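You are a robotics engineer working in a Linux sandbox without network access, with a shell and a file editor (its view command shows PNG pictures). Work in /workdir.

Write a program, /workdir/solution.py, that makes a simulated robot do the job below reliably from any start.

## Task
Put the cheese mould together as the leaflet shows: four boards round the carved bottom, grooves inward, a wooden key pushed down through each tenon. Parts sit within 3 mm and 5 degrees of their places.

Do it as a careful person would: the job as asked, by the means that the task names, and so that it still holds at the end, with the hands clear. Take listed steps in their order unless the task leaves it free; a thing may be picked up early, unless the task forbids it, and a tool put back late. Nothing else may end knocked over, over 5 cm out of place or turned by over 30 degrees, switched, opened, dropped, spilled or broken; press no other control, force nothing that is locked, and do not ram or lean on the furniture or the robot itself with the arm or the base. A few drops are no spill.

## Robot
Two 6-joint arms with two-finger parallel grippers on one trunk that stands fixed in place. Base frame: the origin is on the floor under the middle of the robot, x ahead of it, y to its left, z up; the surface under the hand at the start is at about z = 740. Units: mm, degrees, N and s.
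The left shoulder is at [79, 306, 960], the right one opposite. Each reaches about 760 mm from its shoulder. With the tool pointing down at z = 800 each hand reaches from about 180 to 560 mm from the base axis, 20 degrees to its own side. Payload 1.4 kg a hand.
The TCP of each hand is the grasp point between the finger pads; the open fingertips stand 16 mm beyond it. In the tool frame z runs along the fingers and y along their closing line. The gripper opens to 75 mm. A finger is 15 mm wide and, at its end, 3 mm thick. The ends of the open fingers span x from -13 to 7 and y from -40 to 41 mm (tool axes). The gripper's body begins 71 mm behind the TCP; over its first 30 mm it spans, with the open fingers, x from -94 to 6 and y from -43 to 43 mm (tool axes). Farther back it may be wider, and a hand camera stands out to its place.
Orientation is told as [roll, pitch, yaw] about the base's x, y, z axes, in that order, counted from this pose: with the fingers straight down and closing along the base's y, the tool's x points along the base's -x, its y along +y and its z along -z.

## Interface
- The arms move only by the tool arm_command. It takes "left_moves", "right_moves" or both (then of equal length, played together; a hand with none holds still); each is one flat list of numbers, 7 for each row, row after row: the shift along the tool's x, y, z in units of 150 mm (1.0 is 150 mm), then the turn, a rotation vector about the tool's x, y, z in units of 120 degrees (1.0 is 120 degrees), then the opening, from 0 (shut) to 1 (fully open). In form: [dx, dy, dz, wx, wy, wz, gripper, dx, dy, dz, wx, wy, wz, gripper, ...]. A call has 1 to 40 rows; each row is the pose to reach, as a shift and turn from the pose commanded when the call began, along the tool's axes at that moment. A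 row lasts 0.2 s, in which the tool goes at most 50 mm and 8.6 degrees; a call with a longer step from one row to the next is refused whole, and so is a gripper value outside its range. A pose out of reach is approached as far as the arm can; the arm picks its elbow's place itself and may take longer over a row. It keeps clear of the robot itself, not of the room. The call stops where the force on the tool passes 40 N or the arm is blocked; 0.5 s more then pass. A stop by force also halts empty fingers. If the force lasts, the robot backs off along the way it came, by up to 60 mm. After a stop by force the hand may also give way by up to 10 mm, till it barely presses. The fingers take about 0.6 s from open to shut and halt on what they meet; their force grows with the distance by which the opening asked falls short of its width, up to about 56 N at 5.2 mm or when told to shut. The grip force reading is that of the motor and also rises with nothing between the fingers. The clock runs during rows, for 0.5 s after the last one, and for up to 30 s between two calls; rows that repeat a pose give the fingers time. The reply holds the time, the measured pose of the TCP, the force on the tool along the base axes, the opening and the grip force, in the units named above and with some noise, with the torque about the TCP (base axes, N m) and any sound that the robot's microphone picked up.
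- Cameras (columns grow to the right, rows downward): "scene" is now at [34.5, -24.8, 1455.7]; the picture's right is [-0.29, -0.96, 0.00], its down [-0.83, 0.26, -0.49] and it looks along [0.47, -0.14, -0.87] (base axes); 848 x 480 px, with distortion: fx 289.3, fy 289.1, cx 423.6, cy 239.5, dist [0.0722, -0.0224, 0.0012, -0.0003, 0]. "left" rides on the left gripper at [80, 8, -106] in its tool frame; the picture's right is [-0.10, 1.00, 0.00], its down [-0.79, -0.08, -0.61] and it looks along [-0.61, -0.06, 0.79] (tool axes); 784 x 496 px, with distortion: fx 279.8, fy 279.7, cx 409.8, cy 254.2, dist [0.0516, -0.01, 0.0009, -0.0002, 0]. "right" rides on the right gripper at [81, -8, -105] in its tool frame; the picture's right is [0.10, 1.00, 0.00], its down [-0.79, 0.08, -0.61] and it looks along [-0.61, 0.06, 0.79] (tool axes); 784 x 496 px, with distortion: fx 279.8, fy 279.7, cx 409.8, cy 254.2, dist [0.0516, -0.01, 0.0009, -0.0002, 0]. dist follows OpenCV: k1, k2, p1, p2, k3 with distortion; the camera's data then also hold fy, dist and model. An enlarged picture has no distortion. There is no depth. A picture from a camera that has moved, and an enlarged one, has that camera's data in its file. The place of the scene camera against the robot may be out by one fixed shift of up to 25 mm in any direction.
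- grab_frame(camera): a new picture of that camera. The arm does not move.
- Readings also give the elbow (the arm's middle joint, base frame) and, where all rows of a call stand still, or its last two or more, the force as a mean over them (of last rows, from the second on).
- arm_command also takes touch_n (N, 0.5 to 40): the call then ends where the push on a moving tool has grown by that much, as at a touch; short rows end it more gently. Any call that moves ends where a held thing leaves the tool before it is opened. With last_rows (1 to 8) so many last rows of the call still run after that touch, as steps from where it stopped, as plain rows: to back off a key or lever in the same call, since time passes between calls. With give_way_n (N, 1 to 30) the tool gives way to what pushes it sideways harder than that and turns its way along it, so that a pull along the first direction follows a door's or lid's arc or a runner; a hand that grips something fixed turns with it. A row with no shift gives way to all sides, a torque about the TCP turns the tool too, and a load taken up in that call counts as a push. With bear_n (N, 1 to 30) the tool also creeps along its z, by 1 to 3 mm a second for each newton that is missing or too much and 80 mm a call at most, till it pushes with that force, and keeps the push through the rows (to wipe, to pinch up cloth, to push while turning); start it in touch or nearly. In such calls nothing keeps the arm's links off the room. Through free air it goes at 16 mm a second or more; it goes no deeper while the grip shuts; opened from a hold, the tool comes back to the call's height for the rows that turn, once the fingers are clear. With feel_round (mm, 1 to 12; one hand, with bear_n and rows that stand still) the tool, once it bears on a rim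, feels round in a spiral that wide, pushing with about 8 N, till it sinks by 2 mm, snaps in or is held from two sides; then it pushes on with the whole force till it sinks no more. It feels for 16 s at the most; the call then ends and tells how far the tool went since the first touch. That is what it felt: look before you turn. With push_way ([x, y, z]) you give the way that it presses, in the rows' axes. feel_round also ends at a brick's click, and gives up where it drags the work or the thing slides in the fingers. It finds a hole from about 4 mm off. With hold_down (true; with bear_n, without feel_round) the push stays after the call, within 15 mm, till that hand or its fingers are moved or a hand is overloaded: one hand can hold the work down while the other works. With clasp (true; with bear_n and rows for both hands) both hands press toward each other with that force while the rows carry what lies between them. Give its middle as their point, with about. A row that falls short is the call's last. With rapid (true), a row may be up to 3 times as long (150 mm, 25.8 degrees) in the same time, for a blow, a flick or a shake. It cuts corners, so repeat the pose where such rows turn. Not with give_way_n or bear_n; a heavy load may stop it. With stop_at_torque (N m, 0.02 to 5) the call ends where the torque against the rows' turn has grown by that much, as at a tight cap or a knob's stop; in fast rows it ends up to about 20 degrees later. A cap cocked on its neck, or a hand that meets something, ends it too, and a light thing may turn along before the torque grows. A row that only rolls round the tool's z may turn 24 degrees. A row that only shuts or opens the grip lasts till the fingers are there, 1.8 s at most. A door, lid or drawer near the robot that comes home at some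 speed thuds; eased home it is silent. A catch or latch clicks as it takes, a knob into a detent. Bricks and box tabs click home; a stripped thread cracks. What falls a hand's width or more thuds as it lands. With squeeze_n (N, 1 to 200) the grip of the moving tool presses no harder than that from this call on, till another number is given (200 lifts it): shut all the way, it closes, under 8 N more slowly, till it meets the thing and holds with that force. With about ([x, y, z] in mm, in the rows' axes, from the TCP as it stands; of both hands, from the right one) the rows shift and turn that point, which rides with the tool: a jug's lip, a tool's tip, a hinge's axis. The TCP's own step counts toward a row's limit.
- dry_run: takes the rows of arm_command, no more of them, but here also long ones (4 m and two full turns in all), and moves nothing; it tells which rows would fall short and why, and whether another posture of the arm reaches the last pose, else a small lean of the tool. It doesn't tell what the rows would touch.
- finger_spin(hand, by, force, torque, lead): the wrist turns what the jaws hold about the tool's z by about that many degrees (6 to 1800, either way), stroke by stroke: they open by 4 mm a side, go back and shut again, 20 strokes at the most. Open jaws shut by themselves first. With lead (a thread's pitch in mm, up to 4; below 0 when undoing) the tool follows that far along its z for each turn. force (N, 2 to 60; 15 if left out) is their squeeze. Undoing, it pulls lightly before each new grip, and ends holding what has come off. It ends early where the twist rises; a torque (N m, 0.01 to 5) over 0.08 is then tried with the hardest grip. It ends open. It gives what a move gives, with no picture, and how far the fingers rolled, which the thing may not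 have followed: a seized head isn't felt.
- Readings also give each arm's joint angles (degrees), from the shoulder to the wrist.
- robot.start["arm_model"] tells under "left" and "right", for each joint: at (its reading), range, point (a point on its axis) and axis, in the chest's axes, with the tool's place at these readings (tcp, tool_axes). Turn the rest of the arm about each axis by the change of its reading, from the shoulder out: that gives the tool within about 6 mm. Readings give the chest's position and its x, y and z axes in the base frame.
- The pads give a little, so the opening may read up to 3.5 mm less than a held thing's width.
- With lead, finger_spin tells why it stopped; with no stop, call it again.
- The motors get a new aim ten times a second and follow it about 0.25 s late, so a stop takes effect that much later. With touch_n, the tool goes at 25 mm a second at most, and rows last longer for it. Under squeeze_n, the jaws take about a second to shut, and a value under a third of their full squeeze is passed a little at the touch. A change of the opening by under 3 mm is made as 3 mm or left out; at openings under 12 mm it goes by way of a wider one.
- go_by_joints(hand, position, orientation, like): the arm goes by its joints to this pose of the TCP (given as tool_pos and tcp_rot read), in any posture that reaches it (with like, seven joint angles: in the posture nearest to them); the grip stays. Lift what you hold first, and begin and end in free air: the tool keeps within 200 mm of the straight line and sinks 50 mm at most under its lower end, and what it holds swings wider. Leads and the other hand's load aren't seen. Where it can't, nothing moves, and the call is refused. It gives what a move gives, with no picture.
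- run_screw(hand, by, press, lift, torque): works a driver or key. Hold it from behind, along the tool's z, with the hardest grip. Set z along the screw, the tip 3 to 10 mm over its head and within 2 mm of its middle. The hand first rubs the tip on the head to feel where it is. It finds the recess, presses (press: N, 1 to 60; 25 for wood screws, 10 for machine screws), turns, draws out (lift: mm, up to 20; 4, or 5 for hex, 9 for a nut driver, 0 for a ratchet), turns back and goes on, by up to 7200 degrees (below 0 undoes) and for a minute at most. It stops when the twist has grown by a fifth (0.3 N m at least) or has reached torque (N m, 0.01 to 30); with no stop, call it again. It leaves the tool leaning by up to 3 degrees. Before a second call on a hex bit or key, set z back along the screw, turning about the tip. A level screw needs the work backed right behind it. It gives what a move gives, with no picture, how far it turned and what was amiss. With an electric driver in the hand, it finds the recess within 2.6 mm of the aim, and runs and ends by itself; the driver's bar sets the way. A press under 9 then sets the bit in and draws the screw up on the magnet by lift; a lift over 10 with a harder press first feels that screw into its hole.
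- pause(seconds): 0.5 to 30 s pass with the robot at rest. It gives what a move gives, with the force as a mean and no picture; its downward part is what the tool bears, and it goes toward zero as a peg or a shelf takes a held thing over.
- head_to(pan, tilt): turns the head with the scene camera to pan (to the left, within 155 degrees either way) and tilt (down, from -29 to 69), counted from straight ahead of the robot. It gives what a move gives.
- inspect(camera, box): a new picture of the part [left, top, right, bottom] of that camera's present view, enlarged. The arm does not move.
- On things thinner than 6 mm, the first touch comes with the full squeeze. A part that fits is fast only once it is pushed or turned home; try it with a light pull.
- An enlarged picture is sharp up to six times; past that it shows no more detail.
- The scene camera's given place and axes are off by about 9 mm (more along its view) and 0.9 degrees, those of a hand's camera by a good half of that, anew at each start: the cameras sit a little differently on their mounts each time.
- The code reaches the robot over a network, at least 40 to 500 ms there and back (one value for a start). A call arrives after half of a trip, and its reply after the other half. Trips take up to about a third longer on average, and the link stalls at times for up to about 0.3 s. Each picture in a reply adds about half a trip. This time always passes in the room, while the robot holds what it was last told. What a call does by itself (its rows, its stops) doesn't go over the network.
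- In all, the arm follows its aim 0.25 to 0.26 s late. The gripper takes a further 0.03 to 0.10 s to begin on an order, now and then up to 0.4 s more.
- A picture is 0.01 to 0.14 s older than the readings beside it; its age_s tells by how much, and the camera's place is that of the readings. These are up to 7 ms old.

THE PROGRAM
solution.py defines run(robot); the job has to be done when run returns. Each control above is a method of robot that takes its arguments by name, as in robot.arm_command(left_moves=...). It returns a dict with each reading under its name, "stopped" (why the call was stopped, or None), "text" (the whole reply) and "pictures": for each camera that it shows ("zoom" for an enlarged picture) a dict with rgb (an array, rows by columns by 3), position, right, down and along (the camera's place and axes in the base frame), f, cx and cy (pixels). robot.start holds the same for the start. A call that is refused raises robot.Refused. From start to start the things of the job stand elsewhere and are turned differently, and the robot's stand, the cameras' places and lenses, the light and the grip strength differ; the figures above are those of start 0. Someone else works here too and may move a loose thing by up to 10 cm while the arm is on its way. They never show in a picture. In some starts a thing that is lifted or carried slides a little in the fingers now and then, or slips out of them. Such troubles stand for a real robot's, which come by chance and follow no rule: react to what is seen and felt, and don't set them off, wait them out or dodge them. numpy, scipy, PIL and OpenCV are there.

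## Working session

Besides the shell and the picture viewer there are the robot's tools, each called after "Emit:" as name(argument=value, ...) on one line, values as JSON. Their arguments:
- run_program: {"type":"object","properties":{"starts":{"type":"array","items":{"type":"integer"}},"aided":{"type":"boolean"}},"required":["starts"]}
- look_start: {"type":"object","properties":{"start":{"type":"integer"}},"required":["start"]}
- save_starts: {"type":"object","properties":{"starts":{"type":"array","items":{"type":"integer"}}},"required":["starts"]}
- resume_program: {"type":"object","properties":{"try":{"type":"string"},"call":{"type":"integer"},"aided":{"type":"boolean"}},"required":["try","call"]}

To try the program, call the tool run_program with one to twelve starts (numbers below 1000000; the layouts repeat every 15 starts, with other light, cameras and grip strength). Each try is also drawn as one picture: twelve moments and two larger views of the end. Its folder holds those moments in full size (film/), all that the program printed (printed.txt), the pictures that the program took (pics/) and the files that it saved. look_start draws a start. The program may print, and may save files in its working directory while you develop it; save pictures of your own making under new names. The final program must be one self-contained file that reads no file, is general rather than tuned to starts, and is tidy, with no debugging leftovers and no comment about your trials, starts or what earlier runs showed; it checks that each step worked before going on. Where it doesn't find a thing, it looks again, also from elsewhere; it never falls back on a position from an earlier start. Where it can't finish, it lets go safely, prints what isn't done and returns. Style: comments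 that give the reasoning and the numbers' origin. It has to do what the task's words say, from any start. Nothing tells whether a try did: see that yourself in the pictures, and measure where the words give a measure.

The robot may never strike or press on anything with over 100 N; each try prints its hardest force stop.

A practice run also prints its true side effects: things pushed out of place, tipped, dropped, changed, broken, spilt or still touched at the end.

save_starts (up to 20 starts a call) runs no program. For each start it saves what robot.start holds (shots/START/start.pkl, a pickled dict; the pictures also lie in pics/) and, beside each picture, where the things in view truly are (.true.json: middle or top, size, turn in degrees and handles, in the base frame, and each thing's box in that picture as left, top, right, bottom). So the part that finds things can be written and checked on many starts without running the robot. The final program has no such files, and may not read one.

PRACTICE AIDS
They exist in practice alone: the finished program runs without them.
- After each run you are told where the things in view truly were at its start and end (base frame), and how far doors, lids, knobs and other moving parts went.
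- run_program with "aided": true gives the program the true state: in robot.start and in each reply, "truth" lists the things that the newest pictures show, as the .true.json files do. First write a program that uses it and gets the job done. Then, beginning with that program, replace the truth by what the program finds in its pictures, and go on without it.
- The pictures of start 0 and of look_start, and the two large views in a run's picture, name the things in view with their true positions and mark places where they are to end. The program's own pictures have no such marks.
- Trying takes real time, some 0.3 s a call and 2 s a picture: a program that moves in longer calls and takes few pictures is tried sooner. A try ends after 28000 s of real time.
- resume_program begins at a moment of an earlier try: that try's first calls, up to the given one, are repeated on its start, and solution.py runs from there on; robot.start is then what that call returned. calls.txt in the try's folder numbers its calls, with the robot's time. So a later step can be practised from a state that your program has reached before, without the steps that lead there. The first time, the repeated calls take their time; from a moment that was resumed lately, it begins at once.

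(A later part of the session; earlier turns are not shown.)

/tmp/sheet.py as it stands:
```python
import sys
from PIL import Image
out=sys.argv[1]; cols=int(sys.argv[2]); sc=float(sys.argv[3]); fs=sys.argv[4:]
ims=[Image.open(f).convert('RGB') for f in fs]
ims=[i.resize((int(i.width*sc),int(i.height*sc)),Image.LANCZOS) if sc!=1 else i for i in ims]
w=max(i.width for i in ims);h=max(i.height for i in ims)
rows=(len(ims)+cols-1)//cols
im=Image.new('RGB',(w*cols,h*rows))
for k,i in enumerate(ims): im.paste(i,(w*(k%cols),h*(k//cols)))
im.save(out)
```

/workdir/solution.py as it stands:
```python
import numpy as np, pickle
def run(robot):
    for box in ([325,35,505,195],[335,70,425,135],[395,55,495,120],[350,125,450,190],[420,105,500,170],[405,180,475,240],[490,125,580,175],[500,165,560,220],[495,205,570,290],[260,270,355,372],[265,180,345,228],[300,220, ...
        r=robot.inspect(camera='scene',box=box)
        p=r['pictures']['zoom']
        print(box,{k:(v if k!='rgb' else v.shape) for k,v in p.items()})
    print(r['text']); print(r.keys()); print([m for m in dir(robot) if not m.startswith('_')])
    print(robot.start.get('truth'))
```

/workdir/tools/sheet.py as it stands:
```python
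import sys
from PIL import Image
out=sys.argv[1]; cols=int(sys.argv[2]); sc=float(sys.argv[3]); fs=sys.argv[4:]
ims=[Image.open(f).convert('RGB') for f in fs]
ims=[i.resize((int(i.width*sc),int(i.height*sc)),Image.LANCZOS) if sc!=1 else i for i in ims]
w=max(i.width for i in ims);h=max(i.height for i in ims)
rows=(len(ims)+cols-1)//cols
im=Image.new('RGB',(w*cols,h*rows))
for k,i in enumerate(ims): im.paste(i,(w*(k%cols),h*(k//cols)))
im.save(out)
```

View /tmp/a.png

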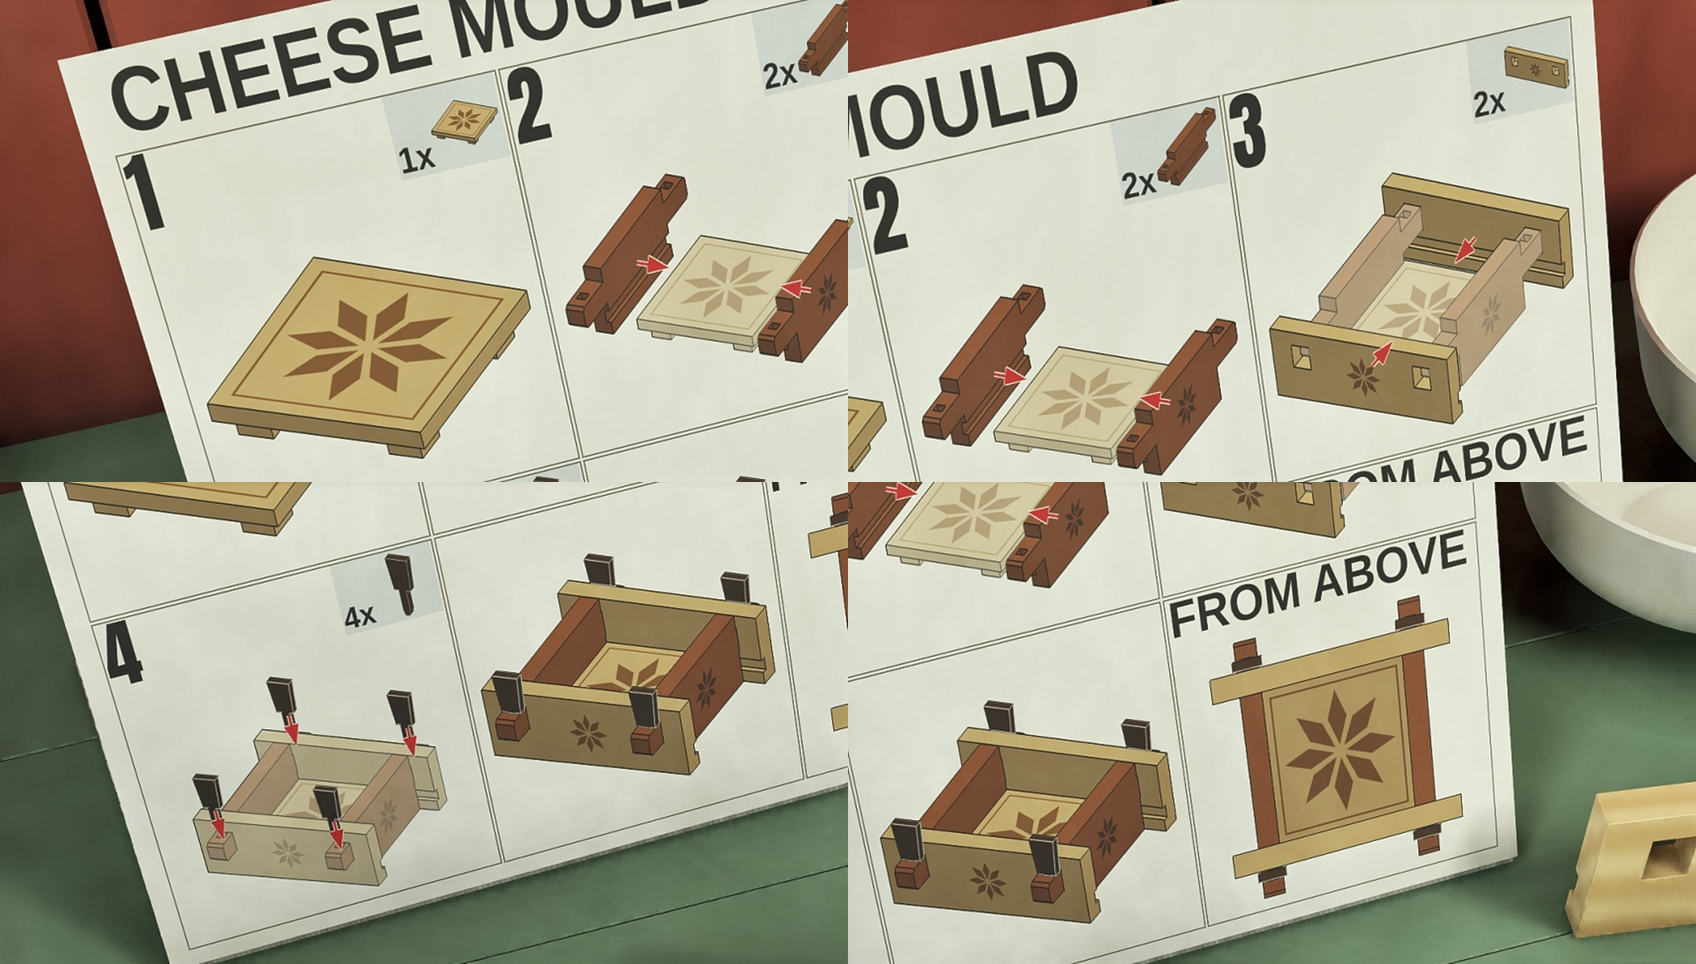

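View /tmp/b.png

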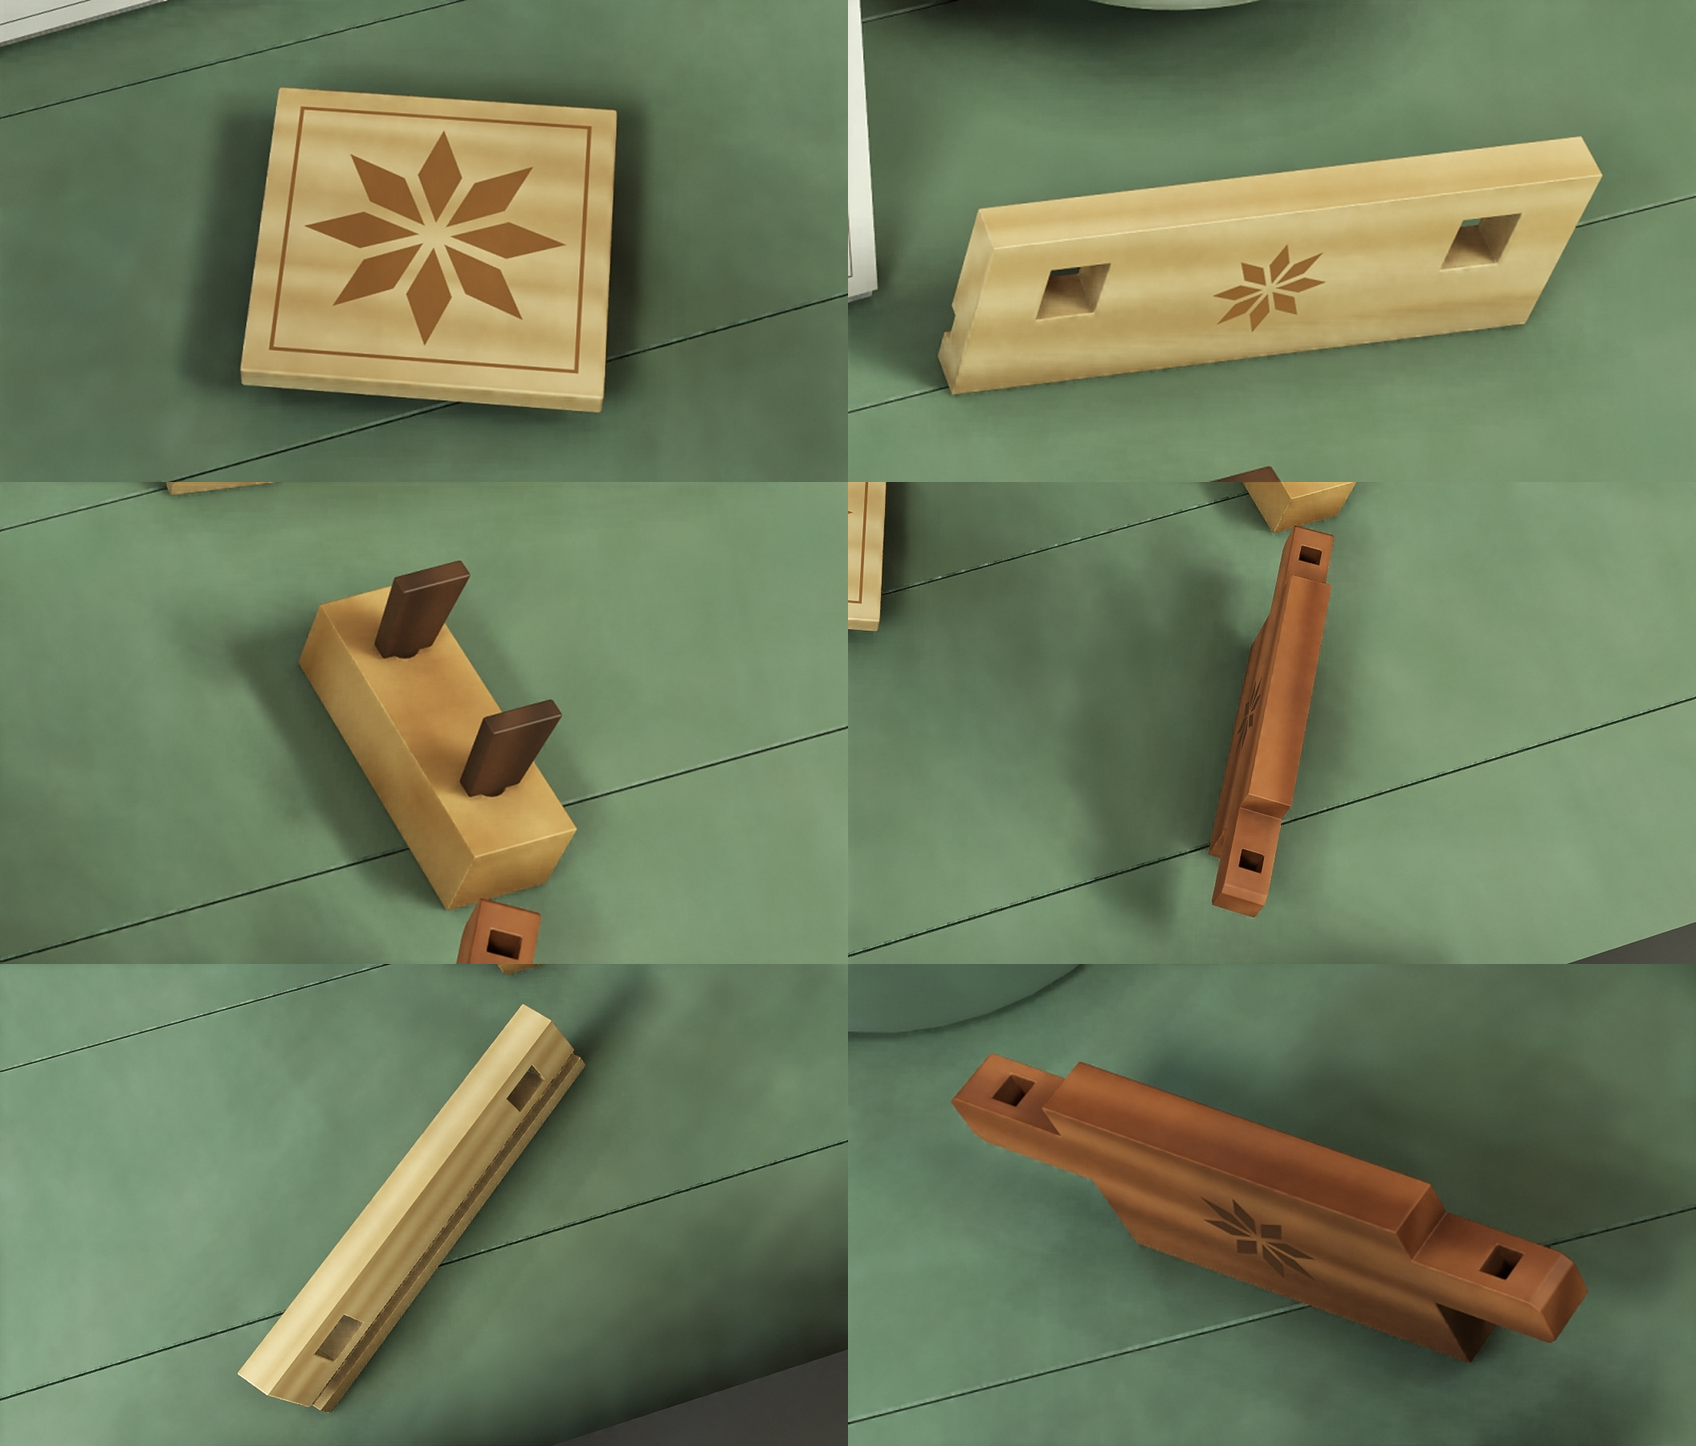

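```bash
cd /workdir; mkdir -p dev; cat > dev/exp_common.py <<'E'
import numpy as np, pickle, time
from scipy.spatial.transform import Rotation as Rot
R0=np.diag([-1.,1,-1])
def rpy(a): return Rot.from_euler('xyz',a,degrees=True).as_matrix()@R0
def pose(p,a):
    T=np.eye(4);T[:3,:3]=rpy(a);T[:3,3]=p;return T
class X:
    def __init__(s,robot):
        s.r=robot; s.last=robot.start; s.log=[('start',{},s.strip(robot.start))]
        s.cmd={h:s.read(h) for h in('left','right')}; s.g={'left':1.,'right':1.}
    def strip(s,r):
        o=dict(r); o['pictures']={c:{k:v for k,v in p.items() if k!='rgb'} for c,p in r.get('pictures',{}).items()}; return o
    def call(s,name,**k):
        t=time.time()
        r=getattr(s.r,name)(**k)
        s.log.append((name,k,s.strip(r),{h:s.cmd[h].copy() for h in s.cmd},time.time()-t))
        if 'left_tool_pos' in r: s.last=r
        return r
    def read(s,h): return pose(s.last[h+'_tool_pos'],s.last[h+'_tcp_rot'])
    def move(s,h,T,g=None,step=30,turn=7,hold=0,**k):
        if g is not None: s.g[h]=g
        D=np.linalg.inv(s.cmd[h])@T; w=Rot.from_matrix(D[:3,:3]).as_rotvec(degrees=True)
        n=int(max(1,np.ceil(np.linalg.norm(D[:3,3])/step),np.ceil(np.linalg.norm(w)/turn)))
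        rows=[]
        for f in list(np.arange(1,n+1)/n)+[1]*hold: rows+=list(D[:3,3]*f/150)+list(w*f/120)+[s.g[h]]
        s.cmd[h]=T.copy()
        r=s.call('arm_command',**{h+'_moves':[float(x) for x in rows]},**k)
        E=s.read(h)
        print(h,'cmd',T[:3,3].round(1),'lag',(E[:3,3]-T[:3,3]).round(1),Rot.from_matrix(E[:3,:3]@T[:3,:3].T).as_rotvec(degrees=True).round(1),'F',r[h+'_force'],'w',r[h+'_width'],r['stopped'],'t',r['t'],'real %.1f'%s.log[-1][-1],list(r['pictures']))
        return r
    def save(s): pickle.dump(s.log,open('log.pkl','wb'))
E
cat dev/exp_common.py > solution.py; cat >> solution.py <<'E'
def run(robot):
    x=X(robot)
    import os; print(os.getcwd(), os.cpu_count())
    r=x.move('left',pose([300,300,900],[0,0,0])); print(r['text']); print(r.keys())
    r=x.call('grab_frame',camera='left'); print(r['text'],x.log[-1][-1])
    r=x.call('pause',seconds=1); print(r['text'],x.log[-1][-1])
    r=x.call('dry_run',left_moves=[-3,0,0,0,0,0,1]); print(r['text'],x.log[-1][-1]); print(r.keys())
    for d in ([1,0,0],[1,0,0],[1,0,0],[1,0,0],[-1,0,0],[-1,0,0],[-1,0,0],[-1,0,0],[0,1,0],[0,1,0],[0,1,0],[0,-1,0],[0,-1,0],[0,-1,0],[0,0,1],[0,0,1],[0,0,1],[0,0,-1],[0,0,-1],[0,0,-1]):
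        T=x.cmd['left'].copy(); T[:3,3]+=np.array(d)*2; x.move('left',T)
    r=x.call('head_to',pan=0,tilt=60); print(r['text'],x.log[-1][-1],list(r['pictures']))
    x.save()
E
```

```text
(no output)
```

Emit:
run_program(starts=[0], aided=true)

```text
start 0: the program ran to its end; ended at 27 s after 25 calls; force stops 0; side effects: none; picture: runs/004_start0/film.png
truly, at the start (base frame, mm): carved mould bottom middle [509.0, -181.0, 751.0], turned -113.0 degrees; tenon board middle [634.0, 181.0, 772.0], turned -130.0 degrees; mortise board middle [302.0, 206.0, 772.0], turned 133.0 degrees; tenon board middle [319.0, -359.0, 772.0], turned 143.0 degrees; mortise board middle [615.0, -516.0, 772.0], turned -99.0 degrees; wooden key middle [452.0, 145.0, 773.0], turned -90.0 degrees; wooden key middle [512.0, 145.0, 773.0], turned -90.0 degrees; wooden key middle [452.0, -445.0, 773.0], turned -90.0 degrees; wooden key middle [512.0, -445.0, 773.0], turned -90.0 degrees
truly, at the end (base frame, mm): carved mould bottom middle [509.0, -181.0, 751.0], turned -113.0 degrees; tenon board middle [634.0, 181.0, 772.0], turned -130.0 degrees; mortise board middle [302.0, 206.0, 772.0], turned 133.0 degrees; tenon board middle [319.0, -359.0, 772.0], turned 143.0 degrees; mortise board middle [615.0, -516.0, 772.0], turned -99.0 degrees; wooden key middle [452.0, 145.0, 773.0], turned -90.0 degrees; wooden key middle [512.0, 145.0, 773.0], turned -90.0 degrees; wooden key middle [452.0, -445.0, 773.0], turned -90.0 degrees; wooden key middle [512.0, -445.0, 773.0], turned -90.0 degrees
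md [306. 300. 900.] lag [ 0.3  0.5 -0.4] [ 0.   0.1 -0.1] F [1.2, -1.0, 0.0] w 74.9 None t 9.4 real 0.9 []
left cmd [304. 300. 900.] lag [ 0.5  0.5 -0.7] [ 0.   0.3 -0.1] F [2.4, 0.4, 0.6] w 74.9 None t 10.4 real 0.9 []
left cmd [302. 300. 900.] lag [0.7 0.3 0. ] [ 0.   0.2 -0.1] F [1.9, 0.4, 1.1] w 74.9 None t 11.5 real 1.3 []
left cmd [300. 300. 900.] lag [ 0.1  0.2 -0.5] [ 0.   0.3 -0.1] F [2.2, 1.1, 0.8] w 74.9 None t 12.5 real 0.9 []
left cmd [300. 302. 900.] lag [ 0.3 -0.9 -0.7] [0.  0.3 0. ] F [2.1, 0.4, 0.2] w 74.9 None t 13.6 real 0.9 []
left cmd [300. 304. 900.] lag [-0.6 -0.8 -0.5] [0.  0.4 0. ] F [1.1, -0.9, -3.8] w 74.9 None t 14.6 real 0.9 []
left cmd [300. 306. 900.] lag [-0.2 -0.7 -0.5] [-0.   0.2  0.1] F [1.4, 0.5, 1.4] w 74.9 None t 15.7 real 0.9 []
left cmd [300. 304. 900.] lag [-0.4  0.7 -0.4] [0.  0.2 0. ] F [-1.3, 0.4, -0.6] w 74.9 None t 16.8 real 1.3 []
left cmd [300. 302. 900.] lag [-0.2  0.9 -0.6] [ 0.   0.2 -0.1] F [0.1, 1.0, -0.9] w 74.9 None t 17.9 real 1.0 []
left cmd [300. 300. 900.] lag [-0.2  0.9 -0.5] [ 0.   0.2 -0.2] F [0.9, 0.6, -0.4] w 74.9 None t 19.0 real 0.9 []
left cmd [300. 300. 902.] lag [-1.1  1.2 -2. ] [ 0.   0.4 -0.1] F [1.0, -0.3, -1.8] w 74.9 None t 20.0 real 0.9 []
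left cmd [300. 300. 904.] lag [-0.7  0.9 -2.6] [ 0.   0.4 -0.1] F [0.5, -0.5, -1.9] w 74.9 None t 21.1 real 0.9 []
left cmd [300. 300. 906.] lag [-1.1  0.2 -2.7] [ 0.   0.4 -0.1] F [-0.5, 0.9, -1.7] w 74.9 None t 22.1 real 1.3 []
left cmd [300. 300. 904.] lag [-0.9  0.4 -0.8] [ 0.   0.3 -0.1] F [0.2, 0.1, -0.1] w 74.9 None t 23.2 real 0.9 []
left cmd [300. 300. 902.] lag [0.6 0.5 0.6] [ 0.   0.  -0.1] F [1.1, -0.2, 0.5] w 74.9 None t 24.2 real 0.9 []
left cmd [300. 300. 900.] lag [0.5 0.3 1. ] [ 0.   0.  -0.2] F [1.2, 0.0, 0.4] w 74.9 None t 25.2 real 0.9 []
t: 26.7
left_tool_pos: [300.4, 300.3, 900.9]
left_tcp_rot: [0.0, 0.0, -0.2]
left_force: [0.6, 0.2, 0.7]
left_moment: [0.01, 0.03, -0.02]
left_width: 74.9
left_gripper_force: 0.1
left_joint angles: [0.0, 5.5, 0.0, 117.0, 57.4, 90.0, -0.2]
left_elbow: [104.9, 300.2, 1223.0]
right_tool_pos: [202.4, -523.2, 967.6]
right_tcp_rot: [-1.0, -0.4, -0.2]
right_force: [-0.6, 0.3, 0.3]
right_moment: [0.04, 0.01, -0.01]
right_width: 74.9
right_gripper_force: 0.1
right_joint angles: [-49.9, 3.3, 0.0, 104.0, 71.7, 90.4, -49.7]
right_elbow: [83.1, -327.1, 1223.9]
chest position: [0.1, 0.1, 960.0]
chest axes: [[1.0, 0.0, 0.0], [0.0, 1.0, 0.0], [0.0, 0.0, 1.0]]
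head pan, tilt: [-0.1, 60.0] 1.1749954223632812 []
```

```bash
cd /workdir; D=$(ls -d runs/* | tail -1); cat $D/printed.txt; ls $D $D/pics
```

```text
/workdir/runs/004_start0 2
left cmd [300. 300. 900.] lag [0.8 1.7 1.7] [-0.  -0.3 -0.2] F [-2.6, 1.5, 1.7] w 74.9 None t 1.6 real 1.5 []
t: 1.6
left_tool_pos: [300.8, 301.7, 901.7]
left_tcp_rot: [0.0, -0.3, -0.2]
left_force: [-2.6, 1.5, 1.7]
left_moment: [-0.01, 0.07, -0.07]
left_width: 74.9
left_gripper_force: 0.0
left_joint angles: [-0.3, 5.4, 0.0, 117.0, 57.3, 90.0, -0.5]
left_elbow: [104.9, 299.9, 1222.8]
right_tool_pos: [202.4, -523.2, 967.6]
right_tcp_rot: [-1.0, -0.4, -0.2]
right_force: [0.6, 0.3, -0.8]
right_moment: [-0.01, 0.02, 0.01]
right_width: 74.9
right_gripper_force: 0.1
right_joint angles: [-49.9, 3.3, 0.0, 104.0, 71.7, 90.4, -49.7]
right_elbow: [83.1, -327.1, 1223.9]
left joints allow a turn about the tool's z of: [120.0, -120.0]
chest position: [0.1, 0.1, 960.0]
chest axes: [[1.0, 0.0, 0.0], [0.0, 1.0, 0.0], [0.0, 0.0, 1.0]]
head pan, tilt: [-17.1, 60.8]
dict_keys(['stopped', 'text', 't', 'left_tool_pos', 'left_tcp_rot', 'left_force', 'left_moment', 'left_width', 'left_gripper_force', 'left_joint angles', 'left_elbow', 'right_tool_pos', 'right_tcp_rot', 'right_force', 'right_moment', 'right_width', 'right_gripper_force', 'right_joint angles', 'right_elbow', "left joints allow a turn about the tool's z of", 'chest position', 'chest axes', 'head pan, tilt', 'truth', 'pictures'])
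taken 1.0753300189971924
t: 3.9
left_tool_pos: [300.0, 301.4, 901.1]
left_tcp_rot: [0.0, -0.1, -0.2]
left_force: [-0.3, 1.1, 1.2]
left_mean force: [0.08, 0.57, 0.76]
left_moment: [0.01, 0.02, -0.06]
left_width: 74.9
left_gripper_force: 0.1
left_joint angles: [-0.3, 5.4, 0.0, 117.1, 57.4, 90.0, -0.4]
left_elbow: [104.9, 299.9, 1222.8]
right_tool_pos: [202.5, -523.2, 967.6]
right_tcp_rot: [-1.0, -0.4, -0.2]
right_force: [0.0, 0.3, -0.8]
right_mean force: [0.54, -0.1, -0.06]
right_moment: [0.01, -0.01, -0.01]
right_width: 74.9
right_gripper_force: 0.0
right_joint angles: [-49.9, 3.3, 0.0, 104.0, 71.7, 90.4, -49.7]
right_elbow: [83.1, -327.1, 1223.9]
chest position: [0.1, 0.1, 960.0]
chest axes: [[1.0, 0.0, 0.0], [0.0, 1.0, 0.0], [0.0, 0.0, 1.0]]
head pan, tilt: [-17.1, 60.8] 1.641216516494751
left hand would fall short: row 1 (row 1: joint 4 at its end (1 is at the shoulder); short by 237.0 mm and 0.0 degrees; no clear posture reaches the last pose from here) 0.3362600803375244
dict_keys(['stopped', 'text', 'left hand would fall short', 'truth', 'pictures'])
left cmd [302. 300. 900.] lag [-2.3  1.1  0.1] [ 0.   0.2 -0.1] F [-2.7, 0.2, -1.8] w 74.9 None t 5.3 real 0.9 []
left cmd [304. 300. 900.] lag [-1.7  0.5 -0.1] [ 0.   0.2 -0.2] F [-1.5, 1.0, 0.2] w 74.9 None t 6.3 real 1.2 []
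left cmd [306. 300. 900.] lag [-1.5  1.1 -0.2] [ 0.   0.1 -0.1] F [-3.8, 0.2, -1.1] w 74.9 None t 7.3 real 0.9 []
left cmd [308. 300. 900.] lag [-1.7  0.1 -0.4] [ 0.   0.1 -0.2] F [-6.3, 1.2, -1.9] w 74.9 None t 8.4 real 0.9 []
left cmd [306. 300. 900.] lag [ 0.3  0.5 -0.4] [ 0.   0.1 -0.1] F [1.2, -1.0, 0.0] w 74.9 None t 9.4 real 0.9 []
left cmd [304. 300. 900.] lag [ 0.5  0.5 -0.7] [ 0.   0.3 -0.1] F [2.4, 0.4, 0.6] w 74.9 None t 10.4 real 0.9 []
left cmd [302. 300. 900.] lag [0.7 0.3 0. ] [ 0.   0.2 -0.1] F [1.9, 0.4, 1.1] w 74.9 None t 11.5 real 1.3 []
left cmd [300. 300. 900.] lag [ 0.1  0.2 -0.5] [ 0.   0.3 -0.1] F [2.2, 1.1, 0.8] w 74.9 None t 12.5 real 0.9 []
left cmd [300. 302. 900.] lag [ 0.3 -0.9 -0.7] [0.  0.3 0. ] F [2.1, 0.4, 0.2] w 74.9 None t 13.6 real 0.9 []
left cmd [300. 304. 900.] lag [-0.6 -0.8 -0.5] [0.  0.4 0. ] F [1.1, -0.9, -3.8] w 74.9 None t 14.6 real 0.9 []
left cmd [300. 306. 900.] lag [-0.2 -0.7 -0.5] [-0.   0.2  0.1] F [1.4, 0.5, 1.4] w 74.9 None t 15.7 real 0.9 []
left cmd [300. 304. 900.] lag [-0.4  0.7 -0.4] [0.  0.2 0. ] F [-1.3, 0.4, -0.6] w 74.9 None t 16.8 real 1.3 []
left cmd [300. 302. 900.] lag [-0.2  0.9 -0.6] [ 0.   0.2 -0.1] F [0.1, 1.0, -0.9] w 74.9 None t 17.9 real 1.0 []
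left cmd [300. 300. 900.] lag [-0.2  0.9 -0.5] [ 0.   0.2 -0.2] F [0.9, 0.6, -0.4] w 74.9 None t 19.0 real 0.9 []
left cmd [300. 300. 902.] lag [-1.1  1.2 -2. ] [ 0.   0.4 -0.1] F [1.0, -0.3, -1.8] w 74.9 None t 20.0 real 0.9 []
left cmd [300. 300. 904.] lag [-0.7  0.9 -2.6] [ 0.   0.4 -0.1] F [0.5, -0.5, -1.9] w 74.9 None t 21.1 real 0.9 []
left cmd [300. 300. 906.] lag [-1.1  0.2 -2.7] [ 0.   0.4 -0.1] F [-0.5, 0.9, -1.7] w 74.9 None t 22.1 real 1.3 []
left cmd [300. 300. 904.] lag [-0.9  0.4 -0.8] [ 0.   0.3 -0.1] F [0.2, 0.1, -0.1] w 74.9 None t 23.2 real 0.9 []
left cmd [300. 300. 902.] lag [0.6 0.5 0.6] [ 0.   0.  -0.1] F [1.1, -0.2, 0.5] w 74.9 None t 24.2 real 0.9 []
left cmd [300. 300. 900.] lag [0.5 0.3 1. ] [ 0.   0.  -0.2] F [1.2, 0.0, 0.4] w 74.9 None t 25.2 real 0.9 []
t: 26.7
left_tool_pos: [300.4, 300.3, 900.9]
left_tcp_rot: [0.0, 0.0, -0.2]
left_force: [0.6, 0.2, 0.7]
left_moment: [0.01, 0.03, -0.02]
left_width: 74.9
left_gripper_force: 0.1
left_joint angles: [0.0, 5.5, 0.0, 117.0, 57.4, 90.0, -0.2]
left_elbow: [104.9, 300.2, 1223.0]
right_tool_pos: [202.4, -523.2, 967.6]
right_tcp_rot: [-1.0, -0.4, -0.2]
right_force: [-0.6, 0.3, 0.3]
right_moment: [0.04, 0.01, -0.01]
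right_width: 74.9
right_gripper_force: 0.1
right_joint angles: [-49.9, 3.3, 0.0, 104.0, 71.7, 90.4, -49.7]
right_elbow: [83.1, -327.1, 1223.9]
chest position: [0.1, 0.1, 960.0]
chest axes: [[1.0, 0.0, 0.0], [0.0, 1.0, 0.0], [0.0, 0.0, 1.0]]
head pan, tilt: [-0.1, 60.0] 1.1749954223632812 []
runs/004_start0:
calls.txt
film
film.png
log.pkl
pics
printed.txt
solution.py

runs/004_start0/pics:
000_left.json
000_left.png
000_right.json
000_right.png
000_scene.json
000_scene.png
002_left.json
002_left.png
```

```bash
cd /workdir; cat >> dev/exp_common.py <<'E'
def proj(p,P):
    import cv2
    R=np.array([p['right'],p['down'],p['along']]); q=(np.array(P,float)-p['position'])@R.T
    K=np.array([[p['f'],0,p['cx']],[0,p.get('fy',p['f']),p['cy']],[0,0,1]])
    return cv2.projectPoints(q.reshape(-1,1,3),np.zeros(3),np.zeros(3),K,np.array(p.get('dist',np.zeros(5)),float))[0].reshape(-1,2)
def zoom_at(x,cam,p,P,half):
    u=proj(p,[P])[0]; H,W=p['rgb'].shape[:2]; hw=half*W/H
    u[0]=np.clip(u[0],hw,W-hw); u[1]=np.clip(u[1],half,H-half)
    return x.call('inspect',camera=cam,box=[int(u[0]-hw),int(u[1]-half),int(u[0]+hw),int(u[1]+half)])
E
cat dev/exp_common.py > solution.py; cat >> solution.py <<'E'
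def loc(c,yaw,v):
    return np.array(c)+Rot.from_euler('z',yaw,degrees=True).apply(v)
def run(robot):
    x=X(robot)
    def look(h,p,a,targets,half=70):
        x.move(h,pose(p,a),hold=2)
        r=x.call('grab_frame',camera=h)['pictures'][h]
        for P in targets: zoom_at(x,h,r,P,half)
    M=lambda v:loc([302,206,740],133,v); T=lambda v:loc([319,-359,740],143,v)
    # mortise board
    look('left',[300,300,900],[0,0,0],[])
    look('left',[330,230,850],[0,0,-47],[M([-62,0,40]),M([0,0,40])])
    look('left',[290,270,850],[0,0,-47],[M([98,0,30])])
    look('left',[250,160,850],[0,0,43],[M([-62,0,30]),M([62,0,30])])
    look('left',[260,140,850],[0,0,0],[M([-80,0,30])])
    look('left',[340,270,850],[0,0,-110],[M([-62,0,30]),M([62,0,30])])
    look('left',[400,240,850],[0,0,-100],[M([-80,0,30]),[452,145,780]])
    look('left',[440,145,850],[0,0,0],[[452,145,780]])
    look('left',[480,200,850],[0,0,-90],[[452,145,780]])
    look('left',[300,400,900],[0,0,0],[])
    look('right',[300,-400,900],[0,0,0],[])
    look('right',[370,-400,850],[0,0,-37],[T([-78,0,45]),T([0,0,45])])
    look('right',[280,-330,850],[0,0,-37],[T([78,0,45])])
    look('right',[280,-400,850],[0,0,53],[T([-70,0,30]),T([70,0,30])])
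    look('right',[360,-300,850],[0,0,-110],[T([-70,0,30]),T([70,0,30])])
    look('right',[400,-330,850],[0,0,-110],[T([-70,0,30])])
    look('right',[400,-330,850],[0,0,0],[])
    look('right',[400,-180,850],[0,0,0],[[450,-160,755]])
    look('right',[380,-150,800],[0,-25,0],[[450,-160,755]])
    look('right',[380,-150,850],[0,0,0],[])
    look('right',[480,-180,850],[0,0,0],[[509,-181,760]],half=100)
    x.save()
E
```

```text
(no output)
```

Emit:
run_program(starts=[0], aided=true)

```text
start 0: the program ran to its end; ended at 84 s after 65 calls; force stops 0; side effects: none; picture: runs/005_start0/film.png
truly, at the start (base frame, mm): carved mould bottom middle [509.0, -181.0, 751.0], turned -113.0 degrees; tenon board middle [634.0, 181.0, 772.0], turned -130.0 degrees; mortise board middle [302.0, 206.0, 772.0], turned 133.0 degrees; tenon board middle [319.0, -359.0, 772.0], turned 143.0 degrees; mortise board middle [615.0, -516.0, 772.0], turned -99.0 degrees; wooden key middle [452.0, 145.0, 773.0], turned -90.0 degrees; wooden key middle [512.0, 145.0, 773.0], turned -90.0 degrees; wooden key middle [452.0, -445.0, 773.0], turned -90.0 degrees; wooden key middle [512.0, -445.0, 773.0], turned -90.0 degrees
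truly, at the end (base frame, mm): carved mould bottom middle [509.0, -181.0, 751.0], turned -113.0 degrees; tenon board middle [634.0, 181.0, 772.0], turned -130.0 degrees; mortise board middle [302.0, 206.0, 772.0], turned 133.0 degrees; tenon board middle [319.0, -359.0, 772.0], turned 143.0 degrees; mortise board middle [615.0, -516.0, 772.0], turned -99.0 degrees; wooden key middle [452.0, 145.0, 773.0], turned -90.0 degrees; wooden key middle [512.0, 145.0, 773.0], turned -90.0 degrees; wooden key middle [512.0, -445.0, 773.0], turned -90.0 degrees; leaflet middle [758.0, -198.0, 873.0], turned -88.0 degrees
left cmd [300. 300. 900.] lag [0.1 1.6 1.4] [-0.  -0.2 -0.1] F [3.2, 0.6, 1.7] w 74.9 None t 2.0 real 1.8 []
left cmd [330. 230. 850.] lag [-2.7  1.8  0. ] [0.1 0.4 0.5] F [-1.3, 0.6, -0.5] w 74.9 None t 5.0 real 2.4 []
left cmd [290. 270. 850.] lag [-0.6 -0.8 -0.8] [0.2 0.5 0.2] F [2.4, -0.5, 0.4] w 74.9 None t 8.1 real 1.5 []
left cmd [250. 160. 850.] lag [ 0.  -0.3 -0.8] [ 0.1  0.1 -0.1] F [1.2, -1.0, 0.8] w 74.9 None t 13.0 real 3.3 []
left cmd [260. 140. 850.] lag [ 0.4  0.3 -0.8] [-0.2 -0.   0.5] F [-1.1, 0.7, -0.3] w 74.9 None t 17.2 real 2.4 []
left cmd [340. 270. 850.] lag [-0.8 -0.7 -1.1] [0.1 0.1 0.1] F [1.2, -1.0, -0.2] w 74.9 None t 22.6 real 4.3 []
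left cmd [400. 240. 850.] lag [-0.6  0.3 -0.4] [-0.1 -0.3 -0.2] F [-1.3, 0.9, -0.1] w 74.9 None t 26.0 real 1.7 []
left cmd [440. 145. 850.] lag [0.2 0.2 1. ] [-0.2 -0.3 -0.3] F [-1.6, 1.3, 0.1] w 74.9 None t 31.6 real 3.7 []
left cmd [480. 200. 850.] lag [-0.9 -0.7 -2.3] [0.1 0.3 0.2] F [2.5, -1.2, -0.3] w 74.9 None t 36.4 real 3.5 []
left cmd [300. 400. 900.] lag [ 2.1  1.1 -1.3] [ 0.1  0.1 -0.3] F [1.4, 0.8, 0.8] w 74.9 None t 41.2 real 3.5 []
right cmd [ 300. -400.  900.] lag [-0.8  0.9  0.6] [0.  0.  0.3] F [-1.7, -0.2, 0.2] w 74.9 None t 44.1 real 2.2 []
right cmd [ 370. -400.  850.] lag [-1.9  1.2  0.4] [0.2 0.2 0.5] F [-2.1, 1.7, 0.6] w 74.9 None t 47.1 real 2.4 []
right cmd [ 280. -330.  850.] lag [ 0.4 -0.4 -0.2] [0.2 0.5 0.3] F [1.1, -0.3, 0.3] w 74.9 None t 50.6 real 2.0 []
right cmd [ 280. -400.  850.] lag [ 0.5  1.3 -0.4] [ 0.1  0.3 -0.1] F [-0.6, 0.8, 0.7] w 74.9 None t 55.5 real 3.5 []
right cmd [ 360. -300.  850.] lag [-0.3 -1.2 -1.4] [ 0.3  0.2 -0.1] F [0.0, -0.4, -0.9] w 74.9 None t 62.9 real 5.3 []
right cmd [ 400. -330.  850.] lag [0.  0.4 0.3] [ 0.1 -0.4 -0.2] F [-1.5, 0.7, -0.1] w 74.9 None t 66.0 real 1.6 []
right cmd [ 400. -330.  850.] lag [ 0.3 -0.4  0.1] [-0.1 -0.1 -0.3] F [-0.2, -0.5, 1.0] w 74.9 None t 71.5 real 4.2 []
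right cmd [ 400. -180.  850.] lag [-1.1  0.6  0.4] [ 0.3 -0.2  0.2] F [-2.6, -1.5, 0.2] w 74.9 None t 74.2 real 1.9 []
right cmd [ 380. -150.  800.] lag [ 0.2  0.7 -2. ] [-0.   0.5  0.1] F [1.3, 0.0, -1.0] w 74.9 None t 77.2 real 1.5 []
right cmd [ 380. -150.  850.] lag [-0.1  0.3  0.4] [-0.1 -0.2 -0.1] F [-2.3, -1.3, 0.7] w 74.9 None t 80.2 real 1.6 []
right cmd [ 480. -180.  850.] lag [-0.7 -0.3  0.7] [-0.1 -0.4 -0.2] F [-3.7, -1.4, 0.2] w 74.9 None t 82.7 real 1.6 []
```

```bash
cd /workdir; D=$(ls -d runs/* | tail -1); ls $D/pics/*.png | xargs -n1 basename | tr '\n' ' '; python3 tools/sheet.py /tmp/a.png 4 0.55 $(ls $D/pics/*_left.png $D/pics/*_right.png| grep -v 000_)
```

```text
000_left.png 000_right.png 000_scene.png 002_left.png 005_left.png 006_zoom.png 007_zoom.png 009_left.png 010_zoom.png 013_left.png 014_zoom.png 015_zoom.png 017_left.png 018_zoom.png 021_left.png 022_zoom.png 024_zoom.png 026_left.png 027_zoom.png 028_zoom.png 031_left.png 032_zoom.png 034_left.png 036_zoom.png 038_left.png 041_right.png 043_right.png 044_zoom.png 045_zoom.png 048_right.png 049_zoom.png 051_right.png 053_zoom.png 054_zoom.png 057_right.png 058_zoom.png 059_zoom.png 061_right.png 062_zoom.png 065_right.png 067_right.png 068_zoom.png 071_right.png 072_zoom.png 074_right.png 077_right.png 078_zoom.png 
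```

View /tmp/a.png

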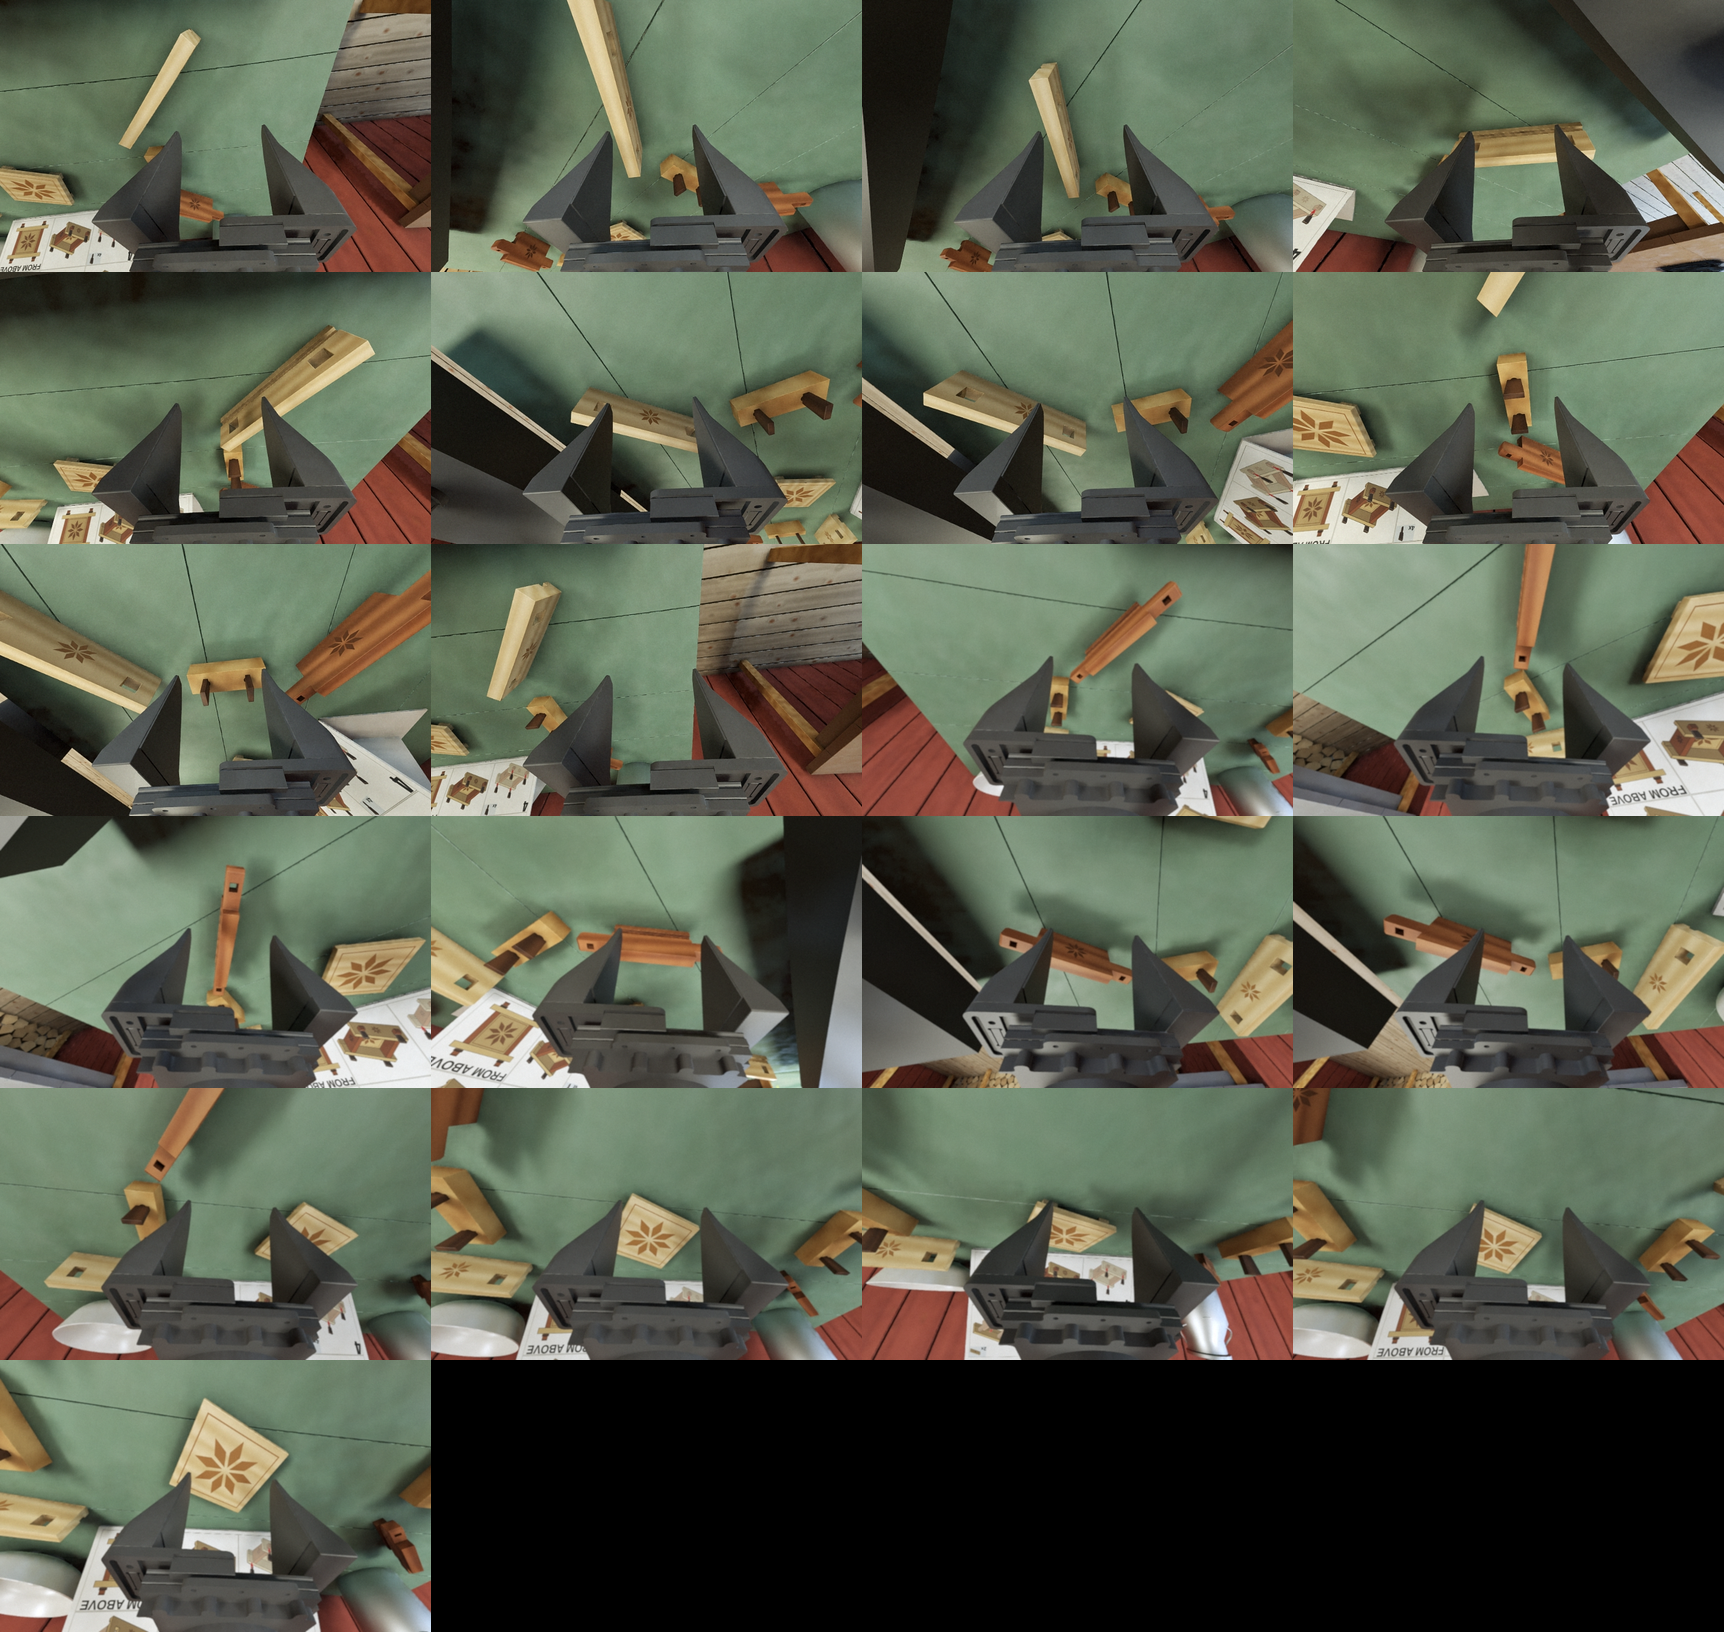

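```bash
cd /workdir; P=runs/005_start0/pics; python3 tools/sheet.py /tmp/a.png 2 1 $P/{010,018,022,027,032,036}_zoom.png;  python3 tools/sheet.py /tmp/b.png 2 1 $P/{044,049,053,062,072,078}_zoom.png
```

```text
(no output)
```

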